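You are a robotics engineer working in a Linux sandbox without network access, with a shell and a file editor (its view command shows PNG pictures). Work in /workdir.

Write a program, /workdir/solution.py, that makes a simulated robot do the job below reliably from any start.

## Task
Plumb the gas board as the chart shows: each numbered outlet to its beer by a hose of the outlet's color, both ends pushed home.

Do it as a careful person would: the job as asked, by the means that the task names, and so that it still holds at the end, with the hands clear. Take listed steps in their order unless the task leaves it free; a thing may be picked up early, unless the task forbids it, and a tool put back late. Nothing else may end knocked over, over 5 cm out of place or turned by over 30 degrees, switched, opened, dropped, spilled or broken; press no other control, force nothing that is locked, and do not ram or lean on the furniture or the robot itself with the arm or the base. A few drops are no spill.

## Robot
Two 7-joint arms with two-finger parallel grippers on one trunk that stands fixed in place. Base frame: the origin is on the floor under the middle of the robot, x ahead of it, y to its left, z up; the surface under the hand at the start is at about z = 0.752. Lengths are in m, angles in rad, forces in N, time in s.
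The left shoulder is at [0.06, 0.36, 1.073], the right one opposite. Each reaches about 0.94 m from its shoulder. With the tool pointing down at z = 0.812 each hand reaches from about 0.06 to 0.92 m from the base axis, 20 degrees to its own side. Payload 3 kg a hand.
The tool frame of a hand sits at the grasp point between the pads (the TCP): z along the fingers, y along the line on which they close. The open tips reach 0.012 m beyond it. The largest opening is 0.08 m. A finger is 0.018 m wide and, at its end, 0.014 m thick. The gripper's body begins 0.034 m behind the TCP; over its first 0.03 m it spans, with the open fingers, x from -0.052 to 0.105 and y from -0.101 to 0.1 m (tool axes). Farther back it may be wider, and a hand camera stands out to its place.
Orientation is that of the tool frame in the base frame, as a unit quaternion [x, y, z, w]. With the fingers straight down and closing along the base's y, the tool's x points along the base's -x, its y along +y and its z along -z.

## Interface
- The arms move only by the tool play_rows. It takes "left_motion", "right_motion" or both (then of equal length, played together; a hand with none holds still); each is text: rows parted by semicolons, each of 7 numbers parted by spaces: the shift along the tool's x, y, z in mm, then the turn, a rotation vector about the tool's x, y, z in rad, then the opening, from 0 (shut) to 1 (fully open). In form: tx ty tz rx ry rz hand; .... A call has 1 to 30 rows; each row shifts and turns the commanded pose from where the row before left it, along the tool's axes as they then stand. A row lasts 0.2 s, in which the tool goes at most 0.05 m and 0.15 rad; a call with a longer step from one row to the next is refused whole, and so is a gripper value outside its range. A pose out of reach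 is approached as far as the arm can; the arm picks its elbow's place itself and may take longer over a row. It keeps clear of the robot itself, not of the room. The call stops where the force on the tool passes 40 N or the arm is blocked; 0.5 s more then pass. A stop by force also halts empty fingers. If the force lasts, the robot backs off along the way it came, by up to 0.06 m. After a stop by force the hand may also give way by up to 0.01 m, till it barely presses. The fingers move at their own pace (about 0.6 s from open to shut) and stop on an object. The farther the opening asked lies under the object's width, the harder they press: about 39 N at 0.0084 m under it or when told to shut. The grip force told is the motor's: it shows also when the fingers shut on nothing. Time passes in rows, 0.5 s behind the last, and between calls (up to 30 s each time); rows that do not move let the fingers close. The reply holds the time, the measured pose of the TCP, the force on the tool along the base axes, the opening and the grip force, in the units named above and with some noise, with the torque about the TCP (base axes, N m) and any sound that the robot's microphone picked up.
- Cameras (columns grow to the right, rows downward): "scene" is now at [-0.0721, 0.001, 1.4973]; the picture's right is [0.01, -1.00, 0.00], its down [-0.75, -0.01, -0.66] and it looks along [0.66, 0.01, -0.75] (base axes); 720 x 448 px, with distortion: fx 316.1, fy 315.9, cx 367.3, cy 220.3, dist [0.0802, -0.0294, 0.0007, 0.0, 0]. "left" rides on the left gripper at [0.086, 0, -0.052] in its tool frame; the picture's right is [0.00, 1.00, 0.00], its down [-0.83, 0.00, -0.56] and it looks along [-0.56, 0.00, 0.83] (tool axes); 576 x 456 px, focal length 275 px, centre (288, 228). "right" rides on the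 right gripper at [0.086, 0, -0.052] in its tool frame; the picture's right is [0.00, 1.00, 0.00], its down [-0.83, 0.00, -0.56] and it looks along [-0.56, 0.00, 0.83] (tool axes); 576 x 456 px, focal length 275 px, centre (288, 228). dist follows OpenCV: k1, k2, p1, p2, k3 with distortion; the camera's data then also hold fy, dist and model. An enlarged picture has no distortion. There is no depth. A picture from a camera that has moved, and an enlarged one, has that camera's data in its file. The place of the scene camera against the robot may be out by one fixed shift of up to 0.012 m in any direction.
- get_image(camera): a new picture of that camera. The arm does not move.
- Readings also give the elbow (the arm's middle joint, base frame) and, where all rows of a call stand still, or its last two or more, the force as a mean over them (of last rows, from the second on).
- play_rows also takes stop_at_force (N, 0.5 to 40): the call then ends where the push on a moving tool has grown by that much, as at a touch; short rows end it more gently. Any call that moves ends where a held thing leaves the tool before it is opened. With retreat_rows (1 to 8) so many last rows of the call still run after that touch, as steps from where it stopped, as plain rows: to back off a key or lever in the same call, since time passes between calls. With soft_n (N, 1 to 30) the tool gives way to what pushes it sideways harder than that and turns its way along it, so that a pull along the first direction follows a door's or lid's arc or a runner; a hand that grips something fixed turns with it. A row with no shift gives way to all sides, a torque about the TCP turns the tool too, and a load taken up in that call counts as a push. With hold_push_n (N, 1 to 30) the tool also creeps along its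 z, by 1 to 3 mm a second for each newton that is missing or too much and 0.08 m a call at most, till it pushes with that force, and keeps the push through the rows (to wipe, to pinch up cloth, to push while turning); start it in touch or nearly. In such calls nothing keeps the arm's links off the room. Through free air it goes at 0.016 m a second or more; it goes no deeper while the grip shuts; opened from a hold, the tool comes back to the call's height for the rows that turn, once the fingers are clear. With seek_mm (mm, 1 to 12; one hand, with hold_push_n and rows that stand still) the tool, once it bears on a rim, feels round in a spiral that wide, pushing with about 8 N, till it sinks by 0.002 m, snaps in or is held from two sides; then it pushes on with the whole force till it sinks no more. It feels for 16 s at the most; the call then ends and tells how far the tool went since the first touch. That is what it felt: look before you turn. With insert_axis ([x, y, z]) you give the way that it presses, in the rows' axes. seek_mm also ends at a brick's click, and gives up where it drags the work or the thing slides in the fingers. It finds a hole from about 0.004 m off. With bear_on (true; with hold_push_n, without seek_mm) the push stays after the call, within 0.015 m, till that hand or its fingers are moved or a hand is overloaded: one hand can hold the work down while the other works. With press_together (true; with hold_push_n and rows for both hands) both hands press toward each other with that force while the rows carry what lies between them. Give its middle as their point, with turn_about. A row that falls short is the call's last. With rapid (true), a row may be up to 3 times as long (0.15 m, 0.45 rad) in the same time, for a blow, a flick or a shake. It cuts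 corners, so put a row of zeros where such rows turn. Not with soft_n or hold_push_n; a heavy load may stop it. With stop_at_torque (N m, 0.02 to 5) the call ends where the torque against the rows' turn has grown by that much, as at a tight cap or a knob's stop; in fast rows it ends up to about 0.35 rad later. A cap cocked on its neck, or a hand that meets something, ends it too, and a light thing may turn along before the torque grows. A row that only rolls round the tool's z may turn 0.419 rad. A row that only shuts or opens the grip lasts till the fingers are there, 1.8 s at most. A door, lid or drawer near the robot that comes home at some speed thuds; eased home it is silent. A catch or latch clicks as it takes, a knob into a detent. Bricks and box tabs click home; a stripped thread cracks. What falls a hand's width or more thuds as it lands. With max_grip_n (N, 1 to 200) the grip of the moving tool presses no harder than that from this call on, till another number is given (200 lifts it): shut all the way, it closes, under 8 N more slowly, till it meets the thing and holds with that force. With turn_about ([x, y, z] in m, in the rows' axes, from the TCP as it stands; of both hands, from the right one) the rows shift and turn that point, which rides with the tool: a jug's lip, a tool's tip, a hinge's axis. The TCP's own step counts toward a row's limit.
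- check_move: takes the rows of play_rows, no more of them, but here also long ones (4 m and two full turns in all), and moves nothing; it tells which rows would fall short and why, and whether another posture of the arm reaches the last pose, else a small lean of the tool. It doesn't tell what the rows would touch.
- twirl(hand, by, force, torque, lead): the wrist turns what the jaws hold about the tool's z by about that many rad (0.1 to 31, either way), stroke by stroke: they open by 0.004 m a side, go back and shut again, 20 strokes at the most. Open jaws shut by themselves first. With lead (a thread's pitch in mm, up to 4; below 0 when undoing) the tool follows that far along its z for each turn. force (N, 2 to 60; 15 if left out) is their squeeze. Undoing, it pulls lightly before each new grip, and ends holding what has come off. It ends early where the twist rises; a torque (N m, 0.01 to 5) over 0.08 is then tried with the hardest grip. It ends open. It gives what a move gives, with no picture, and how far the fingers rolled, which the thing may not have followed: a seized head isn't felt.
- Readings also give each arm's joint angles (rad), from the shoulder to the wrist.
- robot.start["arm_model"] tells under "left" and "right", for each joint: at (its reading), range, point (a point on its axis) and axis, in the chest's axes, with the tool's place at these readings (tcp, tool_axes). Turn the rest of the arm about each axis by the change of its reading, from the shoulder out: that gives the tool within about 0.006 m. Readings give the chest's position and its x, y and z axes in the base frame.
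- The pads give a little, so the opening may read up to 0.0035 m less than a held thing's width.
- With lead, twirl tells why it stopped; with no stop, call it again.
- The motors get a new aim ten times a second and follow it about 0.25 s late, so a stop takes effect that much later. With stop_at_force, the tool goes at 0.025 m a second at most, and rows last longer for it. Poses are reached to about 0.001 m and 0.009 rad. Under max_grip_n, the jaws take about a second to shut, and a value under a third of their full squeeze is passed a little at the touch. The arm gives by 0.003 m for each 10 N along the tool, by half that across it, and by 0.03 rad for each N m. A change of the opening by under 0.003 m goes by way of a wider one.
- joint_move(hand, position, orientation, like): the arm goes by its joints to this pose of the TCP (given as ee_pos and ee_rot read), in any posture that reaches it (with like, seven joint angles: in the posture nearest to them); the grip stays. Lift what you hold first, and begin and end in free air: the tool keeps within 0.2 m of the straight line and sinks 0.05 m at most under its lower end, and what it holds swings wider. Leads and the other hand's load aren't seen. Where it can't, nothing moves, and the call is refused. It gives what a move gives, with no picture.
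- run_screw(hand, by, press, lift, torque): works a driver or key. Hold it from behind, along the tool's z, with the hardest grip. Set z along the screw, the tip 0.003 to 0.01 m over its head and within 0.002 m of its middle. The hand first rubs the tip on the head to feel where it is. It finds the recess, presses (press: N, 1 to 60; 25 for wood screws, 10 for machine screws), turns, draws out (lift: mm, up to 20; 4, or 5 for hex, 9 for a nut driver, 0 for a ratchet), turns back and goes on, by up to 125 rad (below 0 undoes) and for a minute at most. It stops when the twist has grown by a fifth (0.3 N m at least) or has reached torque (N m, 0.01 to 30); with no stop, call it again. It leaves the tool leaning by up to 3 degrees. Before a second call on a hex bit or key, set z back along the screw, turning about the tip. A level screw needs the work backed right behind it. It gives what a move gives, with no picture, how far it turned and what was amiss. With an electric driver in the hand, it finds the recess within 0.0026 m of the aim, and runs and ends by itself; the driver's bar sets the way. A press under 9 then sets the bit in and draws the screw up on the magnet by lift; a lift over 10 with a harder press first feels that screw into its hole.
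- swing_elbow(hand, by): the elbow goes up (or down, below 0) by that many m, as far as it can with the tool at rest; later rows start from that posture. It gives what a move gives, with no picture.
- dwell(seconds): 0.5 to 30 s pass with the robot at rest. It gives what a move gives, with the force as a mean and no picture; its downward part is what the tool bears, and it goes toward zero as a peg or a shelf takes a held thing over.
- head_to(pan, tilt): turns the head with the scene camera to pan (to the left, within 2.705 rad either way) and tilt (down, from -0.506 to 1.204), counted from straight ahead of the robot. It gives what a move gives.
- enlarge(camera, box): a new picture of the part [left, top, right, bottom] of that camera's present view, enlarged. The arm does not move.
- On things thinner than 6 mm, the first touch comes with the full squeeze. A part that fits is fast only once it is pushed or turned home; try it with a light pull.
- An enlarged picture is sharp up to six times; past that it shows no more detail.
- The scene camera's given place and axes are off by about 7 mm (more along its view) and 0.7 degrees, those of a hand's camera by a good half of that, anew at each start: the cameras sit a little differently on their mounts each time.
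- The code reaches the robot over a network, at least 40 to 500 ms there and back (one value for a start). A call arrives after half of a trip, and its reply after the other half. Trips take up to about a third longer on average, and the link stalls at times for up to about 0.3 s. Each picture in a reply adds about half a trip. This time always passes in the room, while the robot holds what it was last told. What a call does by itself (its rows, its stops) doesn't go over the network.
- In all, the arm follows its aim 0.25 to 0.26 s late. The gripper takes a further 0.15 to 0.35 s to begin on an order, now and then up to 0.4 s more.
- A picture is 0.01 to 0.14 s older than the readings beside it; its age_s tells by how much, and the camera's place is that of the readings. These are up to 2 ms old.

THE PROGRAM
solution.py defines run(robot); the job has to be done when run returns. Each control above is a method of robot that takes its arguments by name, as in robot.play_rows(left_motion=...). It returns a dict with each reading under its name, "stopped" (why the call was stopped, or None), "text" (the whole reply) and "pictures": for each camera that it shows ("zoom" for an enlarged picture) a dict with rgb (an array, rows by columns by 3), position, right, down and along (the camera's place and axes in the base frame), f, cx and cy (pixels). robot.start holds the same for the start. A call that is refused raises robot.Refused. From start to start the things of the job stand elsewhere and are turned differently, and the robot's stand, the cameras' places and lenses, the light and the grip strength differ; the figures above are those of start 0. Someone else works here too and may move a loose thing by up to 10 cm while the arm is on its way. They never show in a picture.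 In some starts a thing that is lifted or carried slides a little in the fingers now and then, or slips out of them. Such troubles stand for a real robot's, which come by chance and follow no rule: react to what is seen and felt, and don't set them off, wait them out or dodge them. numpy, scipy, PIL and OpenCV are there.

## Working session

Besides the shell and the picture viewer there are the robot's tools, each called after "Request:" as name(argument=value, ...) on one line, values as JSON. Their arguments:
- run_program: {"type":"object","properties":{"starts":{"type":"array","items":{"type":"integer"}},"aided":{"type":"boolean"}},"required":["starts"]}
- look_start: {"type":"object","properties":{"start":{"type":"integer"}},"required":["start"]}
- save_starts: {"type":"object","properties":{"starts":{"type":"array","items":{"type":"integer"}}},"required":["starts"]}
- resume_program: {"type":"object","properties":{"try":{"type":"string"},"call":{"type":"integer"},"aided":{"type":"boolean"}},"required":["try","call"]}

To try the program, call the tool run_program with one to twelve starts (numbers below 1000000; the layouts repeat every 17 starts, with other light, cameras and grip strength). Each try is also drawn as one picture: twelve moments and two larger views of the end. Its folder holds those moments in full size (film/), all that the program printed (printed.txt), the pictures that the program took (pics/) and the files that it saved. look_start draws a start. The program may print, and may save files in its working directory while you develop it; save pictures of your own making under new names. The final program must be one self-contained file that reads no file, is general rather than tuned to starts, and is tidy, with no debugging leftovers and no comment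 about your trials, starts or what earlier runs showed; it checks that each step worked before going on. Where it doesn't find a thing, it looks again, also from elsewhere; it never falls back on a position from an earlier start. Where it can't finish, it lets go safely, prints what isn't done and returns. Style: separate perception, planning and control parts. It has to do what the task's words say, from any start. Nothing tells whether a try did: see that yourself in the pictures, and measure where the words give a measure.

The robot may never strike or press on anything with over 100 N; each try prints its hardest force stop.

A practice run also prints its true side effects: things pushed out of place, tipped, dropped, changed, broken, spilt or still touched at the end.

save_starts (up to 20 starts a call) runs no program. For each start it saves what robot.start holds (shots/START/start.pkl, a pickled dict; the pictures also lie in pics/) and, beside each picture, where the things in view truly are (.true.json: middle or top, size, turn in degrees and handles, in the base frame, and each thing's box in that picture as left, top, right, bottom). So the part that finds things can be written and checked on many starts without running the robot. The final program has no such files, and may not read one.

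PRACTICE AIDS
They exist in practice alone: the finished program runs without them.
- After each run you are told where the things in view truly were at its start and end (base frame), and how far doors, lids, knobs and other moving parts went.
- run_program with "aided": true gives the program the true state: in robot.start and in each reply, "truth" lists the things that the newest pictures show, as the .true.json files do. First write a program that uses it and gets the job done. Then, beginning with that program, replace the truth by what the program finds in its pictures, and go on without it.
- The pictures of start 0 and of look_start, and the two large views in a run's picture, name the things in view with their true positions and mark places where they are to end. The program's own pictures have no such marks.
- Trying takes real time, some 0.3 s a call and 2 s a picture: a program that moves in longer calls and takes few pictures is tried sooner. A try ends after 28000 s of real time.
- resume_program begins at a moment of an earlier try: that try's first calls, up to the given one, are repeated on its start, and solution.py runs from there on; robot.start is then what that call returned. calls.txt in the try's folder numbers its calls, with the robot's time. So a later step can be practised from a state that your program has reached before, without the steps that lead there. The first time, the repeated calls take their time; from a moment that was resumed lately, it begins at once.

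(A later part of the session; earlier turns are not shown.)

```bash
cd /workdir; cat dev/p8_job.py
```

```text
# ----------------------------------------------------------------------------------------------
# The job
# ----------------------------------------------------------------------------------------------

class Job:
    """Does one step at a time, chosen by what the hands hold and which plugs are home."""

    STEPS_PER_PLUG = 24              # so many steps without a further plug home end the job
    SEATED = 0.0045                  # a plug that is home seems to stand out by less than this

    def __init__(self, robot):
        self.body = Body(robot)
        self.plan = None
        self.lines = []
        self.done = False
        self.line = None             # the line being made
        self.held = {}               # by hand: the plug in the tool frame, or None for another hold
        self.setbacks = 0            # in a row
        self.failed = []             # places where picking failed
        self.mended = Counter()      # by line and hand: tries to take a plug out again
        self.outlooks = itertools.cycle((1.2, 0.5, 0.85))     # headings for looks at the board

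    def run(self):
        try:
            self.get_bearings()
            self.make_lines()
        except Setback as setback:
            print("Can't go on:", setback)
        finally:
            self.finish()

    def make_lines(self):
        most_home, steps_left = 0, self.STEPS_PER_PLUG
        while steps_left and not self.done:
            try:
                self.next_step()
                self.setbacks = 0
            except Setback as setback:
                print("Setback:", setback)
                self.setbacks += 1
            home = sum(len(line.seated) for line in self.lines)
            steps_left = self.STEPS_PER_PLUG if home > most_home else steps_left - 1
            most_home = max(most_home, home)

    def next_step(self):
        self.feel_holds()
        hands = list(self.held)      # the older hold comes first
        if not hands:
            self.take_up_work()
        elif len(hands) == 2:
            unfit = [hand for hand in hands if not self.can_push(hand)]
            if unfit or self.setbacks:
                self.let_end_hang((unfit + hands)[0])
            else:
                self.plug_in_first(hands[0])
        elif not self.line.seated and self.setbacks < 4:
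            self.take_free_plug(other(hands[0]))
        elif self.line.seated and self.setbacks < 2 and fit_for_pushing(self.held[hands[0]]):
            self.plug_in_second(hands[0])
        else:
            self.lay_down(hands[0])

    def take_up_work(self):
        """With empty hands: mend a line that isn't right, or else begin the next one."""
        self.park()
        standing = self.check_sockets()
        for (line, hand), out in standing.items():
            if len(line.seated) == 1 or out > self.SEATED and self.mended[line, hand] < 2:
                self.mended[line, hand] += 1
                return self.unplug(hand, line, out)
        if self.open_lines():
            return self.fetch_hose()
        self.done = True

    def open_lines(self):
        return [line for line in self.lines if len(line.seated) < 2]

    def park(self):
        for hand in HANDS:
            self.body.park(hand)

    # Getting to know the board

    def get_bearings(self):
        """Find the board and the chart, calibrate the cameras, and read the chart."""
        body = self.body
        body.try_move({hand: [PARKED[hand]] for hand in HANDS})
        for pan, tilt, farther in ((0, 0.75, 0), (0.2, 0.9, 0.05), (-0.2, 0.9, 0.025),
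                                   (0, 0.6, 0.075)):
            try:
                self.park()
                body.turn_head(pan, tilt)
                board = self.locate_board(farther)
                chart, self.lines = self.study_chart(board)
                self.plan = Planner(body.arms, board, chart)
                return
            except Setback as setback:
                print("Setback:", setback)
        raise Setback("the board and its chart weren't made out")

    def study_chart(self, board):
        """The chart's frame and its lines."""
        view = self.body.look_closely(board.apply(corners((0.2,), (-0.36, 0.36), (-0.02, 0.38))))
        chart = find_chart(view, board)
        lines = chart and read_chart(view, chart, self.look_at_board(board), board)
        if not lines:
            raise Setback("the chart can't be read")
        return chart, lines

    def look_at_board(self, board):
        return self.body.look_closely(board.apply(corners((-0.16, 0.16), (-0.2, 0.2), (0.05,))))

    def locate_board(self, farther):
        """The board's frame, from views of all three cameras; their tuning comes with it."""
        body = self.body
        body.tuning = {}
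        board = find_board(body.look("scene", (120, 60, 600, 360)))
        if board is None:
            raise Setback("the board isn't in view")
        rough, views = {"scene": board}, {"scene": [self.look_at_board(board)]}
        for hand, side in zip(HANDS, SIDE):
            middle = board.apply([0.06, side * 0.05, BAR_TOP])
            views[hand] = [body.look_from(hand, looking_at(middle, 0.36 + farther, -side * 0.2))]
            board = rough[hand] = find_board(views[hand][0]) or board
            for pose in label_outlooks(board, side, farther):
                views[hand].append(body.look_from(hand, pose))
            body.park(hand)
        board, errors, agreeing = calibrate(views, rough)
        if agreeing["scene"] < 8 or min(agreeing[hand] for hand in HANDS) < 14:
            raise Setback("the cameras don't agree on the board's place")
        body.tuning = {camera: (errors[camera], white_gains(views[camera][0], board))
                       for camera in views}
        body.overview = body.look("scene")
        return board

    # Checks

    def feel_holds(self):
        """Bring what is known of the holds up to date with the fingers' openings."""
        self.body.wait(0.5)
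        for hand in list(self.held):
            if self.body.opening(hand) < 0.002:
                print(f"The hose slipped out of the {hand} hand.")
                del self.held[hand]
                self.body.set_grip(hand, 0.027)
            elif self.body.opening(hand) < 0.011:
                self.held[hand] = None

    def can_push(self, hand):
        return self.plan.can_push(hand, self.line, self.held[hand])

    def check_holds(self):
        if any(self.body.opening(hand) < 0.002 for hand in self.held):
            raise Setback("a hand has lost its hold")

    def measure_hold(self, hand):
        """See how the plug sits between the fingers."""
        if self.held[hand] is not None:
            view, tool = self.body.look(hand, (173, 243, 403, 425)), self.body.pose(hand)
            self.held[hand] = held_plug(view, tool, self.line.colour, self.held[hand])

    def check_sockets(self):
        """How far each plug that was pushed home stands out; those that have come out are noted."""
        standing = {}
        view = self.look_at_board(self.plan.board)
        for line, hand in itertools.product(self.lines, HANDS):
            if hand not in line.seated:
                continue
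            home = self.plan.home(hand, line)
            out = standing_out(view, line.colour, home)
            if out > self.SEATED:
                out = min(out, standing_out(self.look_down(hand, home.p, 0.22), line.colour, home))
            if out > SOCKET_DEPTH:
                print(f"A plug of the hose of outlet {line.number} has come out.")
                line.seated.remove(hand)
            else:
                standing[line, hand] = out
        return standing

    # Finding and taking a hose

    def unprinted(self, view):
        """A view without the chart and the outlets' labels, which have the hoses' colours."""
        labels = self.plan.board.apply(corners(*BOARD_PARTS["outlet bar"][:2], (BAR_TOP,)))
        return view.without(labels, self.plan.chart.apply(corners(*CHART_PANEL)))

    def spots_on_table(self, views):
        """What views of the table's left and right show: spots on hoses, and litter."""
        found = []
        for view, side in zip(views, SIDE):
            y0, y1 = sorted((side * 0.15, side * 0.62))
            found.append(survey(self.unprinted(view), self.plan.table, (-0.26, y0), (0.32, y1)))
        spots, litter = zip(*found)
        return sum(spots, []), np.vstack(litter)

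    def search_from_head(self):
        sides = [self.plan.table.apply(corners((-0.24, 0.28), (side * 0.18, side * 0.52), (0,)))
                 for side in SIDE]
        return self.spots_on_table([self.body.look_closely(side) for side in sides])

    def search_from_hands(self):
        table = self.plan.table
        return self.spots_on_table([self.look_down(hand, table.apply([0, side * 0.33, 0]), 0.38)
                                    for hand, side in zip(HANDS, SIDE)])

    def search_board(self):
        """What lies on the board and close by it. The hands look from other places each time."""
        board, heading = self.plan.board, next(self.outlooks)
        views = [self.look_down(hand, board.p, 0.38, -side * heading, (70, 25, 506, 370))
                 for hand, side in zip(HANDS, SIDE)]
        surroundings = board.apply(corners((-0.22, 0.2), (-0.23, 0.23), (0.03,)))
        views.append(self.body.look_closely(surroundings))
        low, high = board.apply([[-0.23, -0.25, -0.008], [0.2, 0.25, 0.09]])
        seated = [self.plan.home(hand, line) for line in self.lines for hand in line.seated]
        return survey_in_depth([self.unprinted(view) for view in views], low, high, seated)

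    def look_down(self, hand, target, distance, heading=0.0, box=None):
        """A steep view of a place by a hand's camera; the hand comes back to its parking place."""
        self.body.grip[hand] = WIDEST
        view = self.body.look_from(hand, looking_at(target, distance, heading, 0.3), box)
        self.body.park(hand)
        return view

    def find_grasp(self):
        """A grasp on a hose that is still needed. After a drop, the search begins on the board."""
        searches = [self.search_from_head, self.search_board, self.search_from_hands]
        if self.line in self.open_lines():
            searches = [self.search_board] * 2 + searches
        colours = {line.colour for line in self.open_lines()}
        for search in searches:
            spots, litter = search()
            spots = [spot for spot in spots if spot.colour in colours]
            postures = {hand: self.body.posture(hand) for hand in HANDS}
            grasp = self.plan.choose_grasp(spots, litter, postures, self.failed)
            if grasp:
                return grasp
        raise Setback("no hose that is needed lies where it can be taken")

    def fetch_hose(self):
        """Take a hose where it lies, and lift it."""
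        body, grasp = self.body, self.find_grasp()
        hand, spot, way = grasp.hand, grasp.spot, self.plan.picking_way(grasp)
        self.failed.append(spot.pose.p)
        body.grip[hand] = spot.opening
        body.set_out(hand, way)
        place = refit_spot([body.look_from(hand, pose) for pose in way[1:3]], spot)
        if place is None or gap(place, spot.pose)[0] > 0.008:
            raise Setback("the hose isn't where it was seen")
        place = self.plan.grounded(place, spot.on_plug)
        tool = grasp.tool(place)
        body.settle(hand, tool.shifted(UP * 0.022))
        if not body.try_move({hand: [tool.shifted(UP * 0.004)]}, stride=0.003, stop_at_force=5):
            raise Setback("the fingers met something on their way down")
        body.try_move({hand: [tool]}, stride=0.001, stop_at_force=4)
        body.set_grip(hand, 0)
        if not 0.002 < body.opening(hand) < 0.02:
            body.set_grip(hand, spot.opening)
            raise Setback("the fingers didn't close on the hose")
        self.failed.pop()
        self.line = next(line for line in self.open_lines() if line.colour == spot.colour)
        on_plug = spot.on_plug and body.opening(hand) > 0.012
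        self.held[hand] = centred(body.pose(hand).inverse() @ place) if on_plug else None
        body.move({hand: way[4:]}, stride=0.025)

    def hold_up_for(self, hand):
        """Hold the hose up with the other hand, and bring this one round. Returns about where the
        free plug hangs, and two poses from which to look at it."""
        body, plan, holder = self.body, self.plan, other(hand)
        body.back_off(hand)
        top, near = plan.showing(holder, twist=(0, 0, 0.3, -0.3)[self.setbacks])
        if gap(body.pose(holder), top)[0] > 0.03:
            body.park(hand)
            body.rise(holder, top.p[2] - 0.1)
        self.measure_hold(holder)
        hold = self.held[holder] if self.can_push(holder) else IDEAL_HOLD
        entry = plan.entry(holder, self.line, hold)
        body.set_out(holder, carrying([top, *plan.hovering(entry), entry], hold))
        self.check_holds()

        way = plan.facing_way(hand, near)
        own_entry = plan.entry(hand, self.line, IDEAL_HOLD)
        onward = plan.waiting(hand, entry, hold) + plan.hovering(own_entry)[1:]
        body.grip[hand] = 0.06
        body.set_out(hand, way + carrying(onward, IDEAL_HOLD))
        if self.setbacks or self.held[holder] is None:
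            body.wait(6)             # till the hose swings no more
        return near, way[1:3]

    def take_free_plug(self, hand):
        """Take the plug that hangs down from the other hand."""
        body, plan, holder, colour = self.body, self.plan, other(hand), self.line.colour
        near, outlooks = self.hold_up_for(hand)
        views = [body.look_from(hand, pose) for pose in outlooks]
        self.check_holds()
        plug = hanging_plug(views, colour, near)
        if plug is None:
            raise Setback("no plug is seen to hang still from the hose")

        def tool_at(plug):
            frame = frame_along(plug.pose.p, plug.pose.R[:, 0], plan.approach(hand))
            return frame.nudged(-IDEAL_HOLD.p)

        body.grip[hand] = 0.04
        body.move({hand: [tool_at(plug).nudged(-UP * back) for back in (0.09, 0.045)]}, rest=1)
        plug = fit_plug([views[-1], body.look(hand)], colour, plug.pose,
                        spread_of(np.eye(3) * 0.002, 0.3, 0.1, 0.1))
        if plug.score < 0.55:
            raise Setback("the hanging plug has moved")
        body.settle(hand, tool_at(plug))
        body.set_grip(hand, 0)
        self.held[hand] = IDEAL_HOLD
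        self.measure_hold(hand)
        taken = body.opening(hand) > 0.011 and fit_for_pushing(self.held[hand])
        if not taken and body.opening(holder) > 0.002:
            del self.held[hand]
            body.set_grip(hand, 0.04)
            raise Setback("the hanging plug wasn't taken well")

    def let_end_hang(self, hand):
        """Give up a hand's hold, high up and aside of the other hand, to take hold anew."""
        body, approach = self.body, self.plan.approach(hand)
        places = np.array([body.pose(each).p for each in HANDS])
        lift = self.plan.board.p[2] + 0.28 - places[:, 2].min()
        if lift > 0.05:
            shifts = UP * lift / 3, [min(0, 0.66 - places[:, 0].max()), 0, lift]
            body.try_move({each: [body.pose(each).shifted(by) for by in shifts] for each in HANDS})
        here, there = body.pose(hand), body.pose(other(hand))
        if here.p[2] > there.p[2] + 0.09:
            reach = 0.85 * np.linalg.norm(here.p - there.p)
            body.try_move({hand: [Pose(there.p + reach * (0.5 * UP - 0.87 * approach), here.R)]})
        del self.held[hand]
        body.set_grip(hand, 0.06)
        body.step(hand, 0.06 * UP - 0.08 * approach)
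        body.park(hand)

    def lay_down(self, hand):
        """Put the hose on the board."""
        body, rest = self.body, self.plan.resting(hand, self.line)
        body.back_off(other(hand))
        body.park(other(hand))
        above = rest.shifted(UP * max(body.pose(hand).p[2] - rest.p[2] - 0.08, 0.03))
        body.try_move({hand: [above]})
        body.try_move({hand: [rest]}, stride=0.005, stop_at_force=6)
        self.let_go(hand, 0.05)

    # Plugging in

    def plug_in_first(self, hand):
        """Bring both plugs down to the board, and push this hand's home."""
        plan, second, hold = self.plan, other(hand), self.held[hand]
        entry = plan.entry(hand, self.line, hold)
        frames = {hand: plan.hovering(entry), second: plan.waiting(second, entry, hold)}
        self.body.move({each: carrying(frames[each], self.held[each]) for each in HANDS})
        self.check_holds()
        self.measure_hold(second)
        if not fit_for_pushing(self.held[second]):
            raise Setback("the second plug has slid in the fingers")
        self.plug_in(hand, entry)

    def plug_in_second(self, hand):
        entry = self.plan.entry(hand, self.line, self.held[hand])
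        self.body.move({hand: carrying(self.plan.hovering(entry)[1:], self.held[hand])})
        self.plug_in(hand, entry)

    def plug_in(self, hand, entry):
        """From just above the mouth: push the plug home and let go. If the tip misses the mouth,
        try lower and higher, since the height is what the camera measures worst."""
        body = self.body
        for height in (0, -0.0045, 0.0045):
            self.check_holds()
            self.measure_hold(hand)
            if not fit_for_pushing(self.held[hand]):
                raise Setback("the plug has slid in the fingers")
            axis, tool = entry.R[:, 0], entry.nudged(UP * height) @ self.held[hand].inverse()
            body.move({hand: [tool.shifted(-0.011 * axis)]}, stride=0.01)
            body.settle(hand, tool.shifted(-0.006 * axis))
            self.check_holds()
            if body.push_home(hand, axis, 0.006 + SOCKET_DEPTH):
                self.line.seated.add(hand)
                return self.let_go(hand, 0.027)
        raise Setback("the plug didn't latch")

    def unplug(self, hand, line, out):
        """Draw a plug from its socket, to push it in anew; if the hose's other end is loose, lift
        the hose off the board."""
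        body, entry = self.body, self.plan.entry(hand, line, IDEAL_HOLD)
        depth = SOCKET_DEPTH - max(out - 0.0015, 0)
        tool = entry.nudged(ALONG * depth) @ IDEAL_HOLD.inverse()
        body.grip[hand] = 0.027
        body.set_out(hand, [tool.shifted(UP * 0.2), tool])
        body.settle(hand, tool.nudged(-UP * 0.03))
        body.move({hand: [tool]}, stride=0.003, stop_at_force=6)
        body.set_grip(hand, 0)
        try:
            if not 0.011 < body.opening(hand) < 0.02:
                raise Setback("the fingers didn't close on the plug")
            body.draw_out(hand, entry.R[:, 0], depth + 0.014)
        except Setback:
            body.set_grip(hand, 0.027)
            raise
        self.line, self.held[hand] = line, IDEAL_HOLD
        line.seated.remove(hand)
        if not line.seated:
            body.step(hand, 0.3 * UP - 0.05 * entry.R[:, 0], stride=0.012)

    def let_go(self, hand, opening):
        body = self.body
        del self.held[hand]
        body.set_grip(hand, opening)
        clear = body.pose(hand).nudged(-UP * 0.035)
        body.try_move({hand: [clear, clear.shifted([-0.05, side_of(hand) * 0.08, 0.22])]})
        body.park(hand)

    # The end

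    def finish(self):
        """Leave the hands empty and clear, and tell how far the job got."""
        try:
            if len(self.held) == 2:
                self.let_end_hang("left")
            for hand in list(self.held):
                self.lay_down(hand)
            self.park()
        except Setback as setback:
            print("The hands didn't get clear:", setback)
        if not self.lines:
            print("Not done: no line is plumbed.")
        for line in self.open_lines():
            print(f"Not done: outlet {line.number} has {len(line.seated)} of its two plugs home.")
        if self.done:
            print("All lines are plumbed as the chart shows.")


def run(robot):
    Job(robot).run()
```

```bash
cd /workdir; cat dev/p0_head.py dev/p1_dims.py dev/p5_arm.py dev/p6_plan.py
```

```text
"""Plumb the gas board: join each numbered outlet to its beer with a hose of the outlet's colour.

One hand lifts a hose by a plug, the other takes the plug that hangs down, and each pushes its
plug home in the bar on its own side. The parts: geometry, the measures of the things,
perception, planning, control, and the job itself. Lengths are in m, angles in rad, forces in N,
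all in the base frame unless said otherwise.
"""
import copy
import itertools
from collections import Counter
from dataclasses import dataclass, field

import cv2
import numpy as np
from scipy import ndimage
from scipy.optimize import least_squares, linear_sum_assignment
from scipy.spatial import cKDTree
from scipy.spatial.transform import Rotation

HANDS = ("left", "right")
ALONG, ACROSS, UP = np.eye(3)


class Setback(Exception):
    """A step didn't work."""


# ----------------------------------------------------------------------------------------------
# Geometry
# ----------------------------------------------------------------------------------------------

def unit(v):
    v = np.asarray(v, float)
    return v / np.maximum(np.linalg.norm(v, axis=-1, keepdims=True), 1e-12)


def turn(rotvec):
    return Rotation.from_rotvec(rotvec).as_matrix()


def heading_of(v):
    return float(np.arctan2(v[1], v[0]))


@dataclass
class Pose:
    """A frame: origin p, axes in the columns of R."""
    p: np.ndarray
    R: np.ndarray

    def __matmul__(self, other):
        return Pose(self.p + self.R @ other.p, self.R @ other.R)

    def inverse(self):
        return Pose(-self.R.T @ self.p, self.R.T)

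    def apply(self, points):
        return np.asarray(points, float) @ self.R.T + self.p

    def local(self, points):
        return (np.asarray(points, float) - self.p) @ self.R

    def shifted(self, by):
        return Pose(self.p + by, self.R)

    def nudged(self, shift=(0, 0, 0), rotvec=(0, 0, 0)):
        """This frame, shifted and turned along its own axes."""
        return self @ Pose(np.asarray(shift, float), turn(rotvec))


def frame_along(position, x, z):
    """The frame with this x axis, and its z axis as near to the given one as that allows."""
    z = unit(z - x * (z @ x))
    return Pose(position, np.column_stack([x, np.cross(z, x), z]))


def tool_down(position, heading, pitch=0.0, roll=0.0):
    """Fingers down, the camera looking along the heading; pitch turns its view downward."""
    R = turn(UP * heading) @ np.diag([-1.0, 1.0, -1.0]) @ turn(ALONG * roll) @ turn(ACROSS * pitch)
    return Pose(np.asarray(position, float), R)


def turn_between(a, b):
    return Rotation.from_matrix(a.R.T @ b.R).as_rotvec()


def gap(a, b):
    """How far two poses are apart: shift and turn."""
    return np.linalg.norm(a.p - b.p), np.linalg.norm(turn_between(a, b))


def glide(tracks, stride=0.045, swing=0.14):
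    """Row poses along tracks of equally many poses: straight legs, in step, easing in and out."""
    gaps = np.array([[gap(a, b) for a, b in zip(track, track[1:])] for track in tracks])
    lengths = np.maximum((gaps / [stride, swing]).max((0, 2)), 1e-6)
    ends = np.cumsum([0.0, *lengths])
    count = int(np.ceil(ends[-1])) + (2 if ends[-1] > 1 else 0)
    speeds = np.minimum(2, np.minimum(np.arange(1, count + 1), np.arange(count, 0, -1)))
    paths = [[] for _ in tracks]
    for s in np.cumsum(speeds) / speeds.sum() * ends[-1]:
        k = min(int(np.searchsorted(ends, s, "right")), len(lengths)) - 1
        t = (s - ends[k]) / lengths[k]
        for path, (a, b) in zip(paths, (track[k:k + 2] for track in tracks)):
            path.append(Pose(a.p + t * (b.p - a.p), a.R @ turn(t * turn_between(a, b))))
    return paths


def corners(*spans):
    return np.array(list(itertools.product(*spans)), float)


def distance_to_box(points, spans):
    return np.linalg.norm(points - np.clip(points, *np.transpose(spans)), axis=-1)


# ----------------------------------------------------------------------------------------------
# Measures of the things
# ----------------------------------------------------------------------------------------------

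# The board's frame lies on its plate, midway between the sockets: x along the bars, y toward the
# numbered one. Whatever differs between the bars is listed for OUTLETS, then for BEERS; the left
# hand serves the first and the right hand the second.
OUTLETS, BEERS = 0, 1
SIDE = (1.0, -1.0)
PLATE_Z = 0.752                      # about; where the search for the board begins
PLATE_THICKNESS = 0.012
BAR_TOP = 0.0465
SOCKET_X = 0.044 * (2.5 - np.arange(6))
SOCKET_Y, SOCKET_Z = 0.125, 0.030    # the mouths
SOCKET_DEPTH = 0.015
LABEL_Y = (0.1525, -0.158)
LABEL_HALF = ((0.017, 0.015), (0.0155, 0.025))
BOARD_PARTS = {"plate": ((-0.148, 0.148), (-0.2, 0.19), (-PLATE_THICKNESS, 0)),
               "outlet bar": ((-0.134, 0.134), (0.125, 0.175), (0, BAR_TOP)),
               "far gauge": ((0.051, 0.081), (0.175, 0.204), (0, BAR_TOP)),
               "near gauge": ((-0.103, -0.073), (0.175, 0.204), (0, BAR_TOP)),
               "beer bar": ((-0.134, 0.134), (-0.185, -0.125), (0, BAR_TOP)),
               "barbs": ((-0.115, 0.115), (-0.204, -0.185), (0, 0.035))}

# The chart's frame lies in the middle of its foot: y to the left, z up along its face.
CHART_PANEL = ((0, 0.01), (-0.21, 0.21), (0, 0.30))
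CHART_LEAN = np.radians(30)
ROW_Z = 0.231 - 0.04 * np.arange(6)
NUMBER_Y, NUMBER_HALF = 0.171, (0.023, 0.0165)
NAME_Y, NAME_HALF = -0.1055, (0.0885, 0.0165)
LINE_DROP = 0.0075                   # of the line from number to name, under the row's middle

# A plug's frame lies in the middle of its hexagonal body, x toward the tip, corners along y.
COLOURS = ("red", "blue")
BODY_HALF, BODY_RADIUS, BODY_FLAT = 0.012, 0.009, 0.0078
TIP_X, TIP_FLAT, STEM_RADIUS = 0.027, 0.0024, 0.0037
BOOT_RADIUS, TUBE_RADIUS = 0.0044, 0.003

# The hand, in the tool frame.
WIDEST = 0.08                        # opening
FINGER_HALF_WIDTH, FINGER_THICKNESS, FINGER_TIP = 0.009, 0.014, 0.012
PALM = ((-0.052, 0.105), (-0.101, 0.101), (-0.2, -0.034))
CAMERA = Pose(np.array([0.086, 0.0, -0.052]),
              np.array([[0.0, -0.827, -0.562], [1.0, 0.0, 0.0], [0.0, -0.562, 0.827]]))


# ----------------------------------------------------------------------------------------------
# Planning: the arms' postures
# ----------------------------------------------------------------------------------------------

class Arm:
    """One arm's kinematics, for many postures (rows of joint angles) at once."""

    def __init__(self, start, hand):
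        model = start["arm_model"][hand]
        chest = Pose(np.array(start["chest position"]), np.array(start["chest axes"]).T)
        self.side = SIDE[HANDS.index(hand)]
        self.known = np.array(model["at"])
        self.low, self.high = np.array(model["range"]).T
        self.points, self.axes = chest.apply(model["point"]), unit(model["axis"]) @ chest.R.T
        self.tool = chest @ Pose(np.array(model["tcp"]), np.array(model["tool_axes"]).T)

    def place(self, q):
        """The joints' places, the tool's places and axes, and the Jacobians."""
        turns = turn(((q - self.known)[..., None] * self.axes).reshape(-1, 3)).reshape(-1, 7, 3, 3)
        p, R = np.zeros((len(q), 3)), np.tile(np.eye(3), (len(q), 1, 1))
        joints, axes = np.zeros((2, len(q), 7, 3))
        for k, (point, axis) in enumerate(zip(self.points, self.axes)):
            joints[:, k], axes[:, k] = p + R @ point, R @ axis
            R = R @ turns[:, k]
            p = joints[:, k] - R @ point
        p = p + R @ self.tool.p
        twists = np.concatenate([np.cross(axes, p[:, None] - joints), axes], 2)
        return joints, p, R @ self.tool.R, twists.transpose(0, 2, 1)

    def steer(self, q, goal, steps):
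        """Go toward a pose by the least joint motion, as the arm does; also the miss left."""
        for _ in range(steps):
            _, p, R, J = self.place(q)
            turns = Rotation.from_matrix(goal.R @ R.transpose(0, 2, 1)).as_rotvec()
            miss = np.hstack([goal.p - p, turns])
            Jt = J.transpose(0, 2, 1)
            change = (Jt @ np.linalg.solve(J @ Jt + 1e-4 * np.eye(6), miss[..., None]))[..., 0]
            change /= np.maximum(1, abs(change).max(1, keepdims=True) / 0.4)
            q = np.clip(q + change, self.low, self.high)
        return q, np.linalg.norm(miss * [1, 1, 1, 0.2, 0.2, 0.2], axis=1)

    def ease(self, q):
        """About 1 for a free posture; 0 at a joint's end, a singularity, or with a link astray."""
        joints, _, _, J = self.place(q)
        elbow, wrist = joints[:, 3], joints[:, 4]
        return np.min([np.minimum(q - self.low, self.high - q).min(1) / 0.4,
                       (np.linalg.svd(J, compute_uv=False)[:, -1] - 0.02) / 0.08,
                       (elbow[:, 2] - 1.05) / 0.1, (wrist[:, 2] - 0.89) / 0.05,
                       (self.side * elbow[:, 1] - 0.12) / 0.1, (elbow[:, 0] + 0.15) / 0.1], 0)

    def follow(self, q, poses):
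        """The least ease on the way through the poses from each posture, and where each ends."""
        least = self.ease(q)
        for pose in glide([poses])[0]:
            q, miss = self.steer(q, pose, 3)
            least = np.minimum(least, np.where(miss < 0.003, self.ease(q), -1))
        return least, q

    def best_posture(self, poses, now):
        """The posture at the first pose from which the rest goes easiest, and that ease."""
        seeds = np.random.default_rng(0).uniform([-1, -1, -1, 1, -2, 0.3, self.low[6]],
                                                 [1.5, 1, 1, 2.6, 2, 2, self.high[6]], (48, 7))
        q, miss = self.steer(np.vstack([now, seeds]), poses[0], 25)
        q = q[(miss < 0.001) & (self.ease(q) > 0)]
        if not len(q):
            return now, -1.0
        least = self.follow(q, poses)[0]
        best = np.argmax(np.minimum(least, 1) - 0.04 * np.linalg.norm(q - now, axis=1))
        return q[best], least[best]


# ----------------------------------------------------------------------------------------------
# Planning: grasps and ways
# ----------------------------------------------------------------------------------------------

PARKED = {hand: tool_down([0.36, side * 0.55, 1.05], 0) for hand, side in zip(HANDS, SIDE)}
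PARKED_POSTURE = (-0.2, -0.63, -0.3, 2.7, -0.2, 1.06, -0.37)     # keeps the head's view free
IDEAL_HOLD = frame_along(ALONG * 0.002, ALONG, -UP)              # the plug in the tool frame


def other(hand):
    return HANDS[1 - HANDS.index(hand)]


def side_of(hand):
    return SIDE[HANDS.index(hand)]


def looking_at(target, distance, heading, pitch=0.0, roll=0.0):
    """The tool pose from which the hand camera has the target in the middle of its picture."""
    tool = tool_down(np.zeros(3), heading, pitch, roll)
    return tool.shifted(target - (tool @ CAMERA).apply(UP * distance))


def label_outlooks(board, side, farther):
    """Tool poses from which a hand's camera sees the labels from unlike directions."""
    return [looking_at(board.apply([0, side * y, BAR_TOP]), distance + farther,
                       side * heading, pitch, side * roll)
            for y, distance, heading, pitch, roll in ((0.15, 0.20, 0.96, 0.14, 0),
                                                      (0.12, 0.26, -1.22, 0.26, 0),
                                                      (0.15, 0.20, -1.4, 0.09, -0.44))]


def carrying(frames, held):
    """The tool poses that bring a plug so held (in the tool frame) to these frames."""
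    return [frame @ held.inverse() for frame in frames]


def lean_of(held):
    """How far the hand leans back over the tube when a plug so held lies level."""
    return np.arcsin(held.R[2, 0])


def fit_for_pushing(held):
    """Whether a plug so held (in the tool frame) can be pushed home with the hand clear."""
    return (held is not None and -0.0035 < held.p[0] < 0.009 and -0.008 < held.p[2] < 0.0135
            and np.radians(-10) < lean_of(held) < np.radians(30))


@dataclass
class Grasp:
    spot: Spot
    hand: str
    heading: float                   # of the tool against the spot
    pitch: float
    roll: float

    def tool(self, place):
        """The tool's pose for the spot at this place: the tips just clear of what it lies on."""
        tool = tool_down([-0.002, 0, 0], self.heading, self.pitch, self.roll)
        outer = self.spot.opening / 2 + FINGER_THICKNESS
        tips = abs(tool.R[2]) @ [FINGER_HALF_WIDTH, outer, FINGER_TIP]
        rise = tips + (0.0015 - BODY_FLAT if self.spot.on_plug else 0.0003 - TUBE_RADIUS)
        return frame_along(place.p, place.R[:, 0], UP) @ tool.shifted(UP * rise)


class Planner:
    """Chooses the hands' poses, given the board, the chart and the arms."""

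    def __init__(self, arms, board, chart):
        self.arms, self.board, self.chart = arms, board, chart
        self.table = board.shifted(-UP * PLATE_THICKNESS)
        self.fixtures = [(board, box) for box in BOARD_PARTS.values()] + [(chart, CHART_PANEL)]

    def clearance(self, tool, opening):
        """The least distance between the hand and the fixtures; none or less where they meet."""
        (x0, x1), (y0, y1), (z0, z1) = PALM
        layers = (z1, z1 - 0.03, z1 - 0.08, z0)
        points = [corners(np.linspace(x0, x1, 17), np.linspace(y0, y1, 21), layers)]
        for z, flare in ((FINGER_TIP - 0.002, 0), (0, 0), (-0.012, 0.002), (-0.024, 0.01)):
            across = np.linspace(-1, 1, 7) * (opening / 2 + FINGER_THICKNESS + flare)
            points.append(corners((-FINGER_HALF_WIDTH, FINGER_HALF_WIDTH), across, (z,)))
        points = tool.apply(np.vstack(points))
        return min(distance_to_box(frame.local(points), box).min() for frame, box in self.fixtures)

    @staticmethod
    def finger_room(spot, litter):
        """The least distance between the fingers' footprints and whatever else lies there."""
        in_reach = litter[litter[:, 2] > spot.pose.p[2] - 0.018]
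        x, y, _ = abs(spot.pose.local(in_reach) + [0.002, 0, 0]).T
        beside = np.hypot(np.maximum(x - FINGER_HALF_WIDTH, 0),
                          np.maximum(y - spot.opening / 2 - FINGER_THICKNESS, 0))
        own = y < (0.011 if spot.on_plug else 0.006 + 0.2 * x)
        return beside[~own].min(initial=0.02)

    def picking_way(self, grasp):
        """High above, two places to look from, the grasp, and up till the hose hangs free."""
        tool = grasp.tool(grasp.spot.pose)
        high = Pose(np.array([min(tool.p[0], 0.68), tool.p[1], self.table.p[2] + 0.35]), tool.R)
        across, inward = tool.R[:, 1], self.board.p - 0.3 * ALONG - tool.p
        aside = tool.shifted(UP * 0.11 + across * np.copysign(0.07, across @ inward))
        return [high, aside, tool.shifted(UP * 0.045), tool, tool.shifted(UP * 0.1), high]

    def choose_grasp(self, spots, litter, postures, failed):
        """The best grasp in reach: with room for the fingers, on an uncovered hose, on a plug."""
        rated = []
        for spot in spots:
            room = self.finger_room(spot, litter)
            tried = sum(np.linalg.norm(spot.pose.p - place) < 0.02 for place in failed)
            if tried > 2 or not (spot.on_plug or room > 0.002 and spot.from_end > 0.045):
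                continue
            merit = (2 * spot.uncovered + 1.5 * spot.on_plug - 2 * tried - 8 * spot.from_end
                     + 100 * min(room, 0.008) - 5 * (room < 0.002) - spot.pose.p[0])
            rated += [(merit - 0.5 * abs(grasp.pitch - 0.2) - 6 * abs(grasp.roll), grasp)
                      for grasp in self.grasps_at(spot)]
        for _, grasp in sorted(rated, key=lambda pair: -pair[0]):
            way = self.picking_way(grasp)
            if (all(self.clearance(pose, grasp.spot.opening) > 0.002 for pose in way[3:0:-1])
                    and self.arms[grasp.hand].best_posture(way, postures[grasp.hand])[1] > 0.25):
                return grasp
        return None

    def grasps_at(self, spot):
        """The ways to take a spot. A slight roll lets the palm pass over a bar."""
        y = self.board.local(spot.pose.p)[1]
        return [Grasp(spot, hand, heading, pitch, roll)
                for hand in HANDS if side_of(hand) * y > -0.19
                for heading in ((np.pi,) if spot.on_plug else (0, np.pi))
                for pitch in (0.2, 0.0, 0.38) for roll in (0.0, -0.06, 0.06)]

    def grounded(self, place, on_plug):
        """A spot's pose put level on the table or the plate, unless it is clearly above them.

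        A tube is taken a little lower than it is seen, since it lifts off them near its plugs.
        """
        on_plate = distance_to_box(self.board.local(place.p)[:2], BOARD_PARTS["plate"][:2]) < 0.01
        floor = self.board if on_plate else self.table
        lowest = floor.p[2] + (BODY_FLAT if on_plug else TUBE_RADIUS)
        if place.p[2] > lowest + (0.0015 if on_plug else 0.007):
            return place
        return Pose(np.append(place.p[:2], lowest), turn(UP * heading_of(place.R[:, 0])))

    def resting(self, hand, line):
        """Where a hand lets go of a hose that it can't plug in: low over the board."""
        return self.mouth(hand, line).nudged([-0.05, 0, 0.012]) @ IDEAL_HOLD.inverse()

    def showing(self, hand, twist):
        """The frame of a plug held up for the other hand, and about where the free one hangs."""
        place = np.array([0.55, side_of(hand) * 0.06, self.board.p[2] + 0.43])
        top = Pose(place, self.board.R @ turn(UP * (np.pi + twist)))
        return top, top.apply([-0.05, 0, -0.185])

    def approach(self, hand):
        """The direction in which a hand comes up to a hanging plug."""
        return -side_of(hand) * self.board.R[:, 1]

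    def facing_way(self, hand, near):
        """Above and aside of a hanging plug, two places to look from, and at the plug."""
        way = self.approach(hand)
        tool = frame_along(near, -UP, way)
        looks = [tool.shifted(-0.16 * way + x * self.board.R[:, 0]) for x in (-0.045, 0.045)]
        return [tool_down(near - 0.26 * way + 0.06 * UP, heading_of(way), -0.8), *looks, tool]

    def mouth(self, hand, line):
        """The frame of a line's plug with its tip at the mouth of the socket on a hand's side."""
        side, socket = side_of(hand), line.sockets[HANDS.index(hand)]
        return self.board.nudged([SOCKET_X[socket], side * (SOCKET_Y - TIP_X), SOCKET_Z],
                                 UP * side * np.pi / 2)

    def home(self, hand, line):
        return self.mouth(hand, line).nudged(ALONG * SOCKET_DEPTH)

    def pushing_ease(self, hand, tool):
        way = [tool.shifted(UP * 0.17), tool]
        return self.arms[hand].best_posture(way, np.array(PARKED_POSTURE))[1]

    def entry(self, hand, line, held):
        """The mouth's frame, rolled toward the robot as far as room and reach ask."""
        def rolled(roll):
            return self.mouth(hand, line).nudged(rotvec=-ALONG * side_of(hand) * roll)

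        def merit(roll):
            tool = rolled(roll) @ held.inverse()
            room, ease = self.clearance(tool, 0.02), self.pushing_ease(hand, tool)
            return min(room / 0.008, ease / 0.7, 1) - 0.3 * roll

        return rolled(max((0, 0.09, 0.17, 0.25), key=merit))

    def can_push(self, hand, line, held):
        """Whether a hold will do: the socket is in easy reach, or no new hold would be better."""
        def ease(hold):
            return self.pushing_ease(hand, self.entry(hand, line, hold) @ hold.inverse())

        if not fit_for_pushing(held):
            return False
        near_ideal = np.less(gap(held, IDEAL_HOLD), (0.005, 0.08)).all()
        return near_ideal or ease(held) > 0.25

    @staticmethod
    def hovering(entry):
        """The frames of a plug well above, and just above, its place in front of the mouth."""
        front = entry.nudged(-ALONG * 0.012)
        return [front.shifted(UP * height) for height in (0.185, 0.06, 0.025)]

    def waiting(self, hand, first_entry, first_hold):
        """The frames of the second plug while the first comes down: across from it, and leaning
        off by more than the first hand leans toward it."""
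        side = side_of(hand)
        frame = Pose(first_entry.p, self.board.R).nudged(ACROSS * side * 0.2, UP * side * np.pi / 2)
        leaning = frame.nudged(rotvec=ACROSS * (0.24 + max(lean_of(first_hold), 0.2)))
        return [leaning.shifted(UP * height) for height in (0.185, 0.12, 0.105)]
```

```bash
cd /workdir; cat dev/p7_ctl.py dev/rec.py dev/rec_drop.py dev/lg.sh; ls runs | tail -50
```

```text
# ----------------------------------------------------------------------------------------------
# Control: arms, grippers and cameras
# ----------------------------------------------------------------------------------------------

def as_rows(poses, opening):
    """The rows that lead from the first pose through the others."""
    rows = [[*(1000 * a.local(b.p)), *turn_between(a, b), opening / WIDEST]
            for a, b in zip(poses, poses[1:])]
    return ";".join(" ".join(f"{v:.5f}" for v in row) for row in rows)


class Body:
    """The arms and cameras. Every move starts from the measured pose, so errors don't add up."""

    def __init__(self, robot):
        self.robot = robot
        self.reading = robot.start
        self.arms = {hand: Arm(robot.start, hand) for hand in HANDS}
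        self.grip = dict.fromkeys(HANDS, WIDEST)
        self.tuning = {}             # by camera: its mount's error and its colour gains
        self.overview = None
        self.snaps = 0               # how often a latch was heard

    def call(self, control, **arguments):
        try:
            return getattr(self.robot, control)(**arguments)
        except self.robot.Refused as refusal:
            raise Setback(f"the robot refused {control}: {refusal}") from refusal

    def pose(self, hand):
        return Pose(np.array(self.reading[hand + "_ee_pos"], float),
                    Rotation.from_quat(self.reading[hand + "_ee_rot"]).as_matrix())

    def posture(self, hand):
        return np.array(self.reading[hand + "_joint angles"], float)

    def opening(self, hand):
        return self.reading[hand + "_opening"]

    def force(self, hand):
        momentary = self.reading[hand + "_contact_force"]
        return np.array(self.reading.get(hand + "_mean force", momentary))

    def look(self, camera, box=None):
        if box is None:
            picture = self.call("get_image", camera=camera)["pictures"][camera]
        else:
            box = [int(v) for v in box]
            picture = self.call("enlarge", camera=camera, box=box)["pictures"]["zoom"]
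        return View(picture, *self.tuning.get(camera, ()))

    def look_from(self, hand, pose, box=None):
        self.move({hand: [pose]}, rest=1)
        return self.look(hand, box)

    def turn_head(self, pan, tilt):
        self.reading = self.call("head_to", pan=pan, tilt=tilt)
        self.overview = self.look("scene")

    def look_closely(self, points):
        """The scene camera's picture, enlarged to hold the points."""
        pixels = np.clip(self.overview.project(points), 0, self.overview.rgb.shape[1::-1])
        return self.look("scene", [*pixels.min(0), *pixels.max(0)])

    def play(self, paths, **options):
        """Run row poses, the first being where each hand is. True if all got to their last."""
        for first in range(0, max(map(len, paths.values())) - 1, 30):
            rows = {hand + "_motion": as_rows(path[first:first + 31], self.grip[hand])
                    for hand, path in paths.items()}
            self.reading = self.call("play_rows", **rows, **options)
            self.snaps += "snap" in str(self.reading.get("heard"))
            if self.reading["stopped"] or "out of reach" in self.reading["text"]:
                return False
        return True

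    def try_move(self, goals, rest=0, stride=0.045, **options):
        """Take each hand through its list of poses, then rest for so many rows."""
        paths = glide([[self.pose(hand), *poses] for hand, poses in goals.items()], stride)
        return self.play({hand: [self.pose(hand), *path, *path[-1:] * rest]
                          for hand, path in zip(goals, paths)}, **options)

    def move(self, goals, **options):
        if not self.try_move(goals, **options):
            raise Setback(f"a move of the {' and '.join(goals)} hand was cut short")

    def settle(self, hand, goal):
        """Go to a pose near by, to a fraction of a millimetre."""
        self.move({hand: [goal]})
        for _ in range(2):
            miss = goal.p - self.pose(hand).p
            if np.linalg.norm(miss) > 0.0007:
                self.step(hand, 0.6 * miss)

    def step(self, hand, shift, **options):
        return self.try_move({hand: [self.pose(hand).shifted(shift)]}, **options)

    def hold_still(self, hand, rows=1, **options):
        self.play({hand: [self.pose(hand)] * (rows + 1)}, **options)

    def wait(self, seconds):
        self.reading = self.call("dwell", seconds=seconds)

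    def set_grip(self, hand, opening):
        self.grip[hand] = opening
        self.hold_still(hand)

    def swing(self, hand, goal, posture):
        """Go to a pose by the joints, through free air."""
        self.reading = self.call("joint_move", hand=hand, position=goal.p.tolist(),
                                 orientation=Rotation.from_matrix(goal.R).as_quat().tolist(),
                                 like=[float(q) for q in posture])
        if self.reading["stopped"]:
            raise Setback(f"a swing of the {hand} arm was cut short")

    def set_out(self, hand, way):
        """Go to the first pose of a way, in a posture from which the rest of it is easy."""
        arm, now = self.arms[hand], self.posture(hand)
        posture, ease = arm.best_posture(way, now)
        if arm.follow(now[None], [self.pose(hand), *way])[0][0] > min(ease - 0.1, 0.7):
            self.move({hand: way[:1]})
        else:
            self.swing(hand, way[0], posture)

    def rise(self, hand, height):
        """Go up to a height, at first straight up and then drawing the hand in a little."""
        pose = self.pose(hand)
        rise = height - pose.p[2]
        if rise > 0.03:
            self.try_move({hand: [pose.shifted(UP * min(rise / 2, 0.06)),
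                                  pose.shifted([min(0, 0.68 - pose.p[0]), 0, rise])]})

    def parked(self, hand):
        return gap(self.pose(hand), PARKED[hand])[0] < 0.02

    def back_off(self, hand):
        """Draw a hand back along its fingers, unless it is parked."""
        if not self.parked(hand):
            self.step(hand, -0.12 * self.pose(hand).R[:, 2])

    def park(self, hand):
        self.rise(hand, 1.03)
        if not self.parked(hand) or abs(self.posture(hand) - PARKED_POSTURE).max() > 0.4:
            try:
                self.swing(hand, PARKED[hand], PARKED_POSTURE)
            except Setback:
                self.move({hand: [PARKED[hand]]})

    def relax(self, hand):
        """Give way until the hand bears next to nothing."""
        for _ in range(3):
            self.hold_still(hand, 2)
            if np.linalg.norm(self.force(hand)) < 3:
                break
            self.step(hand, self.force(hand) / 3500)

    def push_home(self, hand, axis, travel):
        """Push the held plug about so far along an axis. True if it is heard to latch and then
        stands a light pull; otherwise it is drawn back to where it was."""
        start, snaps = self.pose(hand).p, self.snaps

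        def gone():
            return (self.pose(hand).p - start) @ axis

        self.step(hand, axis * (travel + 0.006), stride=0.002, stop_at_force=16)
        if self.snaps == snaps:
            self.hold_still(hand, 2, hold_push_n=25, seek_mm=4,
                            insert_axis=(axis @ self.pose(hand).R).tolist())
        for force in (22, 30):
            if self.snaps == snaps and gone() > travel - SOCKET_DEPTH / 2:
                self.relax(hand)
                self.step(hand, axis * 0.018, stride=0.0015, stop_at_force=force)
        self.relax(hand)
        if self.snaps > snaps and self.stands_a_pull(hand, axis):
            self.step(hand, axis * 0.012, stride=0.003, rest=1)      # take up the latch's play
            self.step(hand, -axis * 0.008)
            return True
        self.draw_out(hand, axis, gone() + 0.004)
        return False

    def draw_out(self, hand, axis, travel):
        if not self.step(hand, -axis * travel, stride=0.002, stop_at_force=25):
            raise Setback("the plug sticks in its socket")

    def stands_a_pull(self, hand, axis):
        before, bearing = self.pose(hand).p, self.force(hand)
        self.step(hand, -axis * 0.003, rest=3)
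        given, resisting = (before - self.pose(hand).p) @ axis, (self.force(hand) - bearing) @ axis
        return given < 0.0015 and resisting > 2


# ---- development recorder (not part of the final program) ----
import pickle as _pickle, sys as _sys, time as _time, builtins as _b
np.set_printoptions(precision=4, suppress=True, linewidth=220)
_LOG = None
def _log(*a):
    _b.print(*a, file=_LOG, flush=True)
def print(*a):
    _b.print(*a); _log("##", *a)
def _where():
    f, names = _sys._getframe(2), []
    while f:
        if f.f_code.co_name not in ("run", "call", "play", "try_move", "next_step", "_run", "w", "f") and f.f_globals is globals():
            names.append(f.f_code.co_name)
        f = f.f_back
    return "/".join(names[::-1])
class _Rec:
    def __init__(s, r): s.r = r; s.start = r.start; s.Refused = r.Refused; s.log = []; s.last = r.start; s.truth = None
    def __getattr__(s, n):
        def f(**k):
            tag = _where()
            try: r = getattr(s.r, n)(**k)
            except s.Refused as e:
                _log("   REFUSED", tag, n, e); raise
            s.n = s.__dict__.get("n", 0) + 1
            if n in ("get_image", "enlarge"):
                p = dict(list(r["pictures"].values())[0]); p["rgb"] = cv2.imencode(".jpg", np.ascontiguousarray(p["rgb"][..., ::-1]), [1, 97, cv2.IMWRITE_JPEG_SAMPLING_FACTOR, cv2.IMWRITE_JPEG_SAMPLING_FACTOR_444])[1]
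                s.log.append(dict(tag=tag, camera=k["camera"], pic=p, truth=r.get("truth"), call=s.n, reading={a: b for a, b in s.last.items() if a[:4] in ("left", "righ", "cloc")})); s.truth = r.get("truth")
                _log(f"{s.n:4d}         {tag} picture {len(s.log) - 1} {k['camera']}")
            elif "clock" in r:
                s.last = r; t = f"{s.n:4d} [{r['clock']:5.1f}] {tag}"
                for h in HANDS:
                    if h + "_motion" in k or k.get("hand") == h:
                        t += f" | {h[0]} {np.round(r[h + '_ee_pos'], 3)} F{np.round(r.get(h + '_mean force', r[h + '_contact_force']), 1)} q{np.round(r[h + '_joint angles'], 1)}"
                t += f" op {r['left_opening'] * 1000:.1f} {r['right_opening'] * 1000:.1f} {r.get('heard', '')}"
                if r.get("stopped"): t += " STOP " + r["stopped"][:100]
                t += "".join(" REACH " + l[:160] for l in r["text"].split("\n") if "reach" in l or "short" in l)
                _log(t)
            return r
        return f
def _spy(name, show):
    g = globals()[name]
    def w(*a, **k):
        t = _time.time(); r = g(*a, **k); _log(f"       {name} {_time.time() - t:.1f}s", show(r, *a)); return r
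    globals()[name] = w
def _err(p):
    T = [t for t in (_REC.truth or []) if "plug" in t["name"]]
    if not T: return ""
    c = p.apply([0.0025, 0, 0]); t = min(T, key=lambda t: np.linalg.norm(c - t["centre"]))
    return f"err {np.round(1000 * (c - t['centre']), 1)} tilt {np.degrees(np.arccos(-p.R[2, 0])):.0f}/{t['tilt']}"
_spy("calibrate", lambda r, *a: (r[0].p, r[2]))
_spy("find_chart", lambda r, *a: r and (r.p, heading_of(r.R[:, 1]) - np.pi / 2))
_spy("read_chart", lambda r, *a: r and [(tuple(map(int, l.sockets)), l.colour) for l in r])
_spy("survey", lambda r, *a: ([(s.colour[0], np.round(s.pose.p[:2], 3).tolist(), int(s.uncovered)) for s in r[0] if s.on_plug], len(r[0])))
_spy("refit_spot", lambda r, v, s: (s.on_plug, r and (r.p - s.pose.p, r.R[:, 0], _err(r))))
_spy("hanging_plug", lambda p, v, c, n: p and (round(p.score, 2), p.pose.p - n, p.pose.R[:, 0], _err(p.pose)))
_spy("held_plug", lambda r, v, t, c, e: r and (np.round(r.p * 1000, 1), round(float(np.degrees(np.arcsin(r.R[2, 0]))), 1), "was", np.round(e.p * 1000, 1), _err(t @ r)))
_spy("seek_plugs", lambda r, v, c, *a: (c, [(round(p.score, 2), np.round(p.pose.p, 3), np.round(p.pose.R[:, 0], 2)) for p in r]))
_spy("standing_out", lambda r, *a: r if r is None else round(1000 * r, 1))
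_run = run
def run(robot):
    global _LOG, _REC, _JOB
    _LOG = open("log.txt", "w"); _REC = _Rec(robot); job = _JOB = Job(_REC); t = _time.time()
    try: job.run()
    finally:
        _log("real time", _time.time() - t); pl = job.plan
        _pickle.dump(dict(log=_REC.log, err={k: v[0] for k, v in job.body.tuning.items()}, gains={k: v[1] for k, v in job.body.tuning.items()}, board=pl and (pl.board.p, pl.board.R), chart=pl and (pl.chart.p, pl.chart.R)), open("D.pkl", "wb"))


# ---- forced drops (development only) ----
_DROPS = __DROPS__      # {hose count: stage}
def _drop(job, hand):
    _log("## FORCED DROP", hand)
    job.body.reading = job.body.call("play_rows", **{hand + "_motion": "0 0 0 0 0 0 0.6;0 0 0 0 0 0 0.6;0 0 0 0 0 0 0.6;0 0 0 0 0 0 0.6"})
    job.body.reading = job.body.call("play_rows", **{hand + "_motion": "0 0 0 0 0 0 0"})
def _due(job, stage):
    k = 6 - len(job.open_lines())
    if _DROPS.get(k) == stage:
        del _DROPS[k]; return True
def _before(name, stage, who):
    g = getattr(Job, name)
    def w(job, hand, *a):
        if (stage != "first" or len(job.held) == 2) and (stage != "second" or len(job.held) == 1) and _due(job, stage):
            _drop(job, who(hand)); raise Setback("forced")
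        return g(job, hand, *a)
    setattr(Job, name, w)
_before("take_free_plug", "lift", other)
_before("plug_in", "first", lambda h: h)
_before("plug_in", "second", lambda h: h)
_before("plug_in_second", "waiting", lambda h: h)
_hp = hanging_plug
def hanging_plug(views, colour, near):
    if _due(_JOB, "show"):
        _drop(_JOB, next(iter(_JOB.held))); return None
    return _hp(views, colour, near)
#!/bin/bash
# lg.sh RUN first last [width]
sed -E 's/q\[[^]]*\]//g; s/ +/ /g; s/array//g; s/the force on the tool changed by as much as was asked/FORCE/; s/; the commanded.*//' /workdir/runs/$1/log.txt | awk -v a=$2 -v b=$3 '{ if ($1 ~ /^[0-9]+$/) n=$1; if (n>=a && n<=b) print }' | cut -c1-${4:-220}
012_start37
013_start35
013_start37
013_start45
014_start48
014_start49
014_start54
014_start55
015_start48
015_start56
015_start57
015_start58
015_start59
015_start60
015_start61
015_start62
015_start63
015_start64
015_start65
015_start66
016_start158476
016_start225427
016_start339863
016_start414302
016_start562213
016_start61116
016_start682854
016_start76254
016_start861468
016_start954193
016_start99002
016_start994208
017_start954193
018_start339863
019_start20518
019_start390787
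019_start444444
019_start455010
019_start562213
019_start57
019_start61116
019_start731
019_start76254
019_start900469
019_start993773
019_start994044
020_start68
020_start71
020_start74
020_start77
```

```bash
cd /workdir; grep -n "^##" runs/020_start68/log.txt | head -60; cat runs/020_start68/printed.txt | head -40
```

```text
95:## FORCED DROP right
98:## Setback: forced
100:## The hose slipped out of the right hand.
212:## FORCED DROP right
215:## Setback: forced
217:## The hose slipped out of the right hand.
307:## FORCED DROP right
310:## Setback: forced
312:## The hose slipped out of the right hand.
478:## FORCED DROP right
481:## Setback: forced
483:## The hose slipped out of the right hand.
595:## FORCED DROP left
598:## Setback: no plug is seen to hang still from the hose
600:## The hose slipped out of the left hand.
770:## The hose slipped out of the left hand.
823:## Setback: no hose that is needed lies where it can be taken
875:## Setback: no hose that is needed lies where it can be taken
927:## Setback: no hose that is needed lies where it can be taken
979:## Setback: no hose that is needed lies where it can be taken
1031:## Setback: no hose that is needed lies where it can be taken
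1083:## Setback: no hose that is needed lies where it can be taken
1135:## Setback: no hose that is needed lies where it can be taken
1187:## Setback: no hose that is needed lies where it can be taken
1239:## Setback: no hose that is needed lies where it can be taken
1291:## Setback: no hose that is needed lies where it can be taken
1343:## Setback: no hose that is needed lies where it can be taken
1395:## Setback: no hose that is needed lies where it can be taken
1447:## Setback: no hose that is needed lies where it can be taken
1499:## Setback: no hose that is needed lies where it can be taken
1551:## Setback: no hose that is needed lies where it can be taken
1603:## Setback: no hose that is needed lies where it can be taken
1655:## Setback: no hose that is needed lies where it can be taken
1707:## Setback: no hose that is needed lies where it can be taken
1759:## Setback: no hose that is needed lies where it can be taken
1811:## Setback: no hose that is needed lies where it can be taken
1863:## Setback: no hose that is needed lies where it can be taken
1864:## Not done: outlet 4 has 0 of its two plugs home.
Setback: forced
The hose slipped out of the right hand.
Setback: forced
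The hose slipped out of the right hand.
Setback: forced
The hose slipped out of the right hand.
Setback: forced
The hose slipped out of the right hand.
Setback: no plug is seen to hang still from the hose
The hose slipped out of the left hand.
The hose slipped out of the left hand.
Setback: no hose that is needed lies where it can be taken
Setback: no hose that is needed lies where it can be taken
Setback: no hose that is needed lies where it can be taken
Setback: no hose that is needed lies where it can be taken
Setback: no hose that is needed lies where it can be taken
Setback: no hose that is needed lies where it can be taken
Setback: no hose that is needed lies where it can be taken
Setback: no hose that is needed lies where it can be taken
Setback: no hose that is needed lies where it can be taken
Setback: no hose that is needed lies where it can be taken
Setback: no hose that is needed lies where it can be taken
Setback: no hose that is needed lies where it can be taken
Setback: no hose that is needed lies where it can be taken
Setback: no hose that is needed lies where it can be taken
Setback: no hose that is needed lies where it can be taken
Setback: no hose that is needed lies where it can be taken
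Setback: no hose that is needed lies where it can be taken
Setback: no hose that is needed lies where it can be taken
Setback: no hose that is needed lies where it can be taken
Setback: no hose that is needed lies where it can be taken
Setback: no hose that is needed lies where it can be taken
Not done: outlet 4 has 0 of its two plugs home.
```

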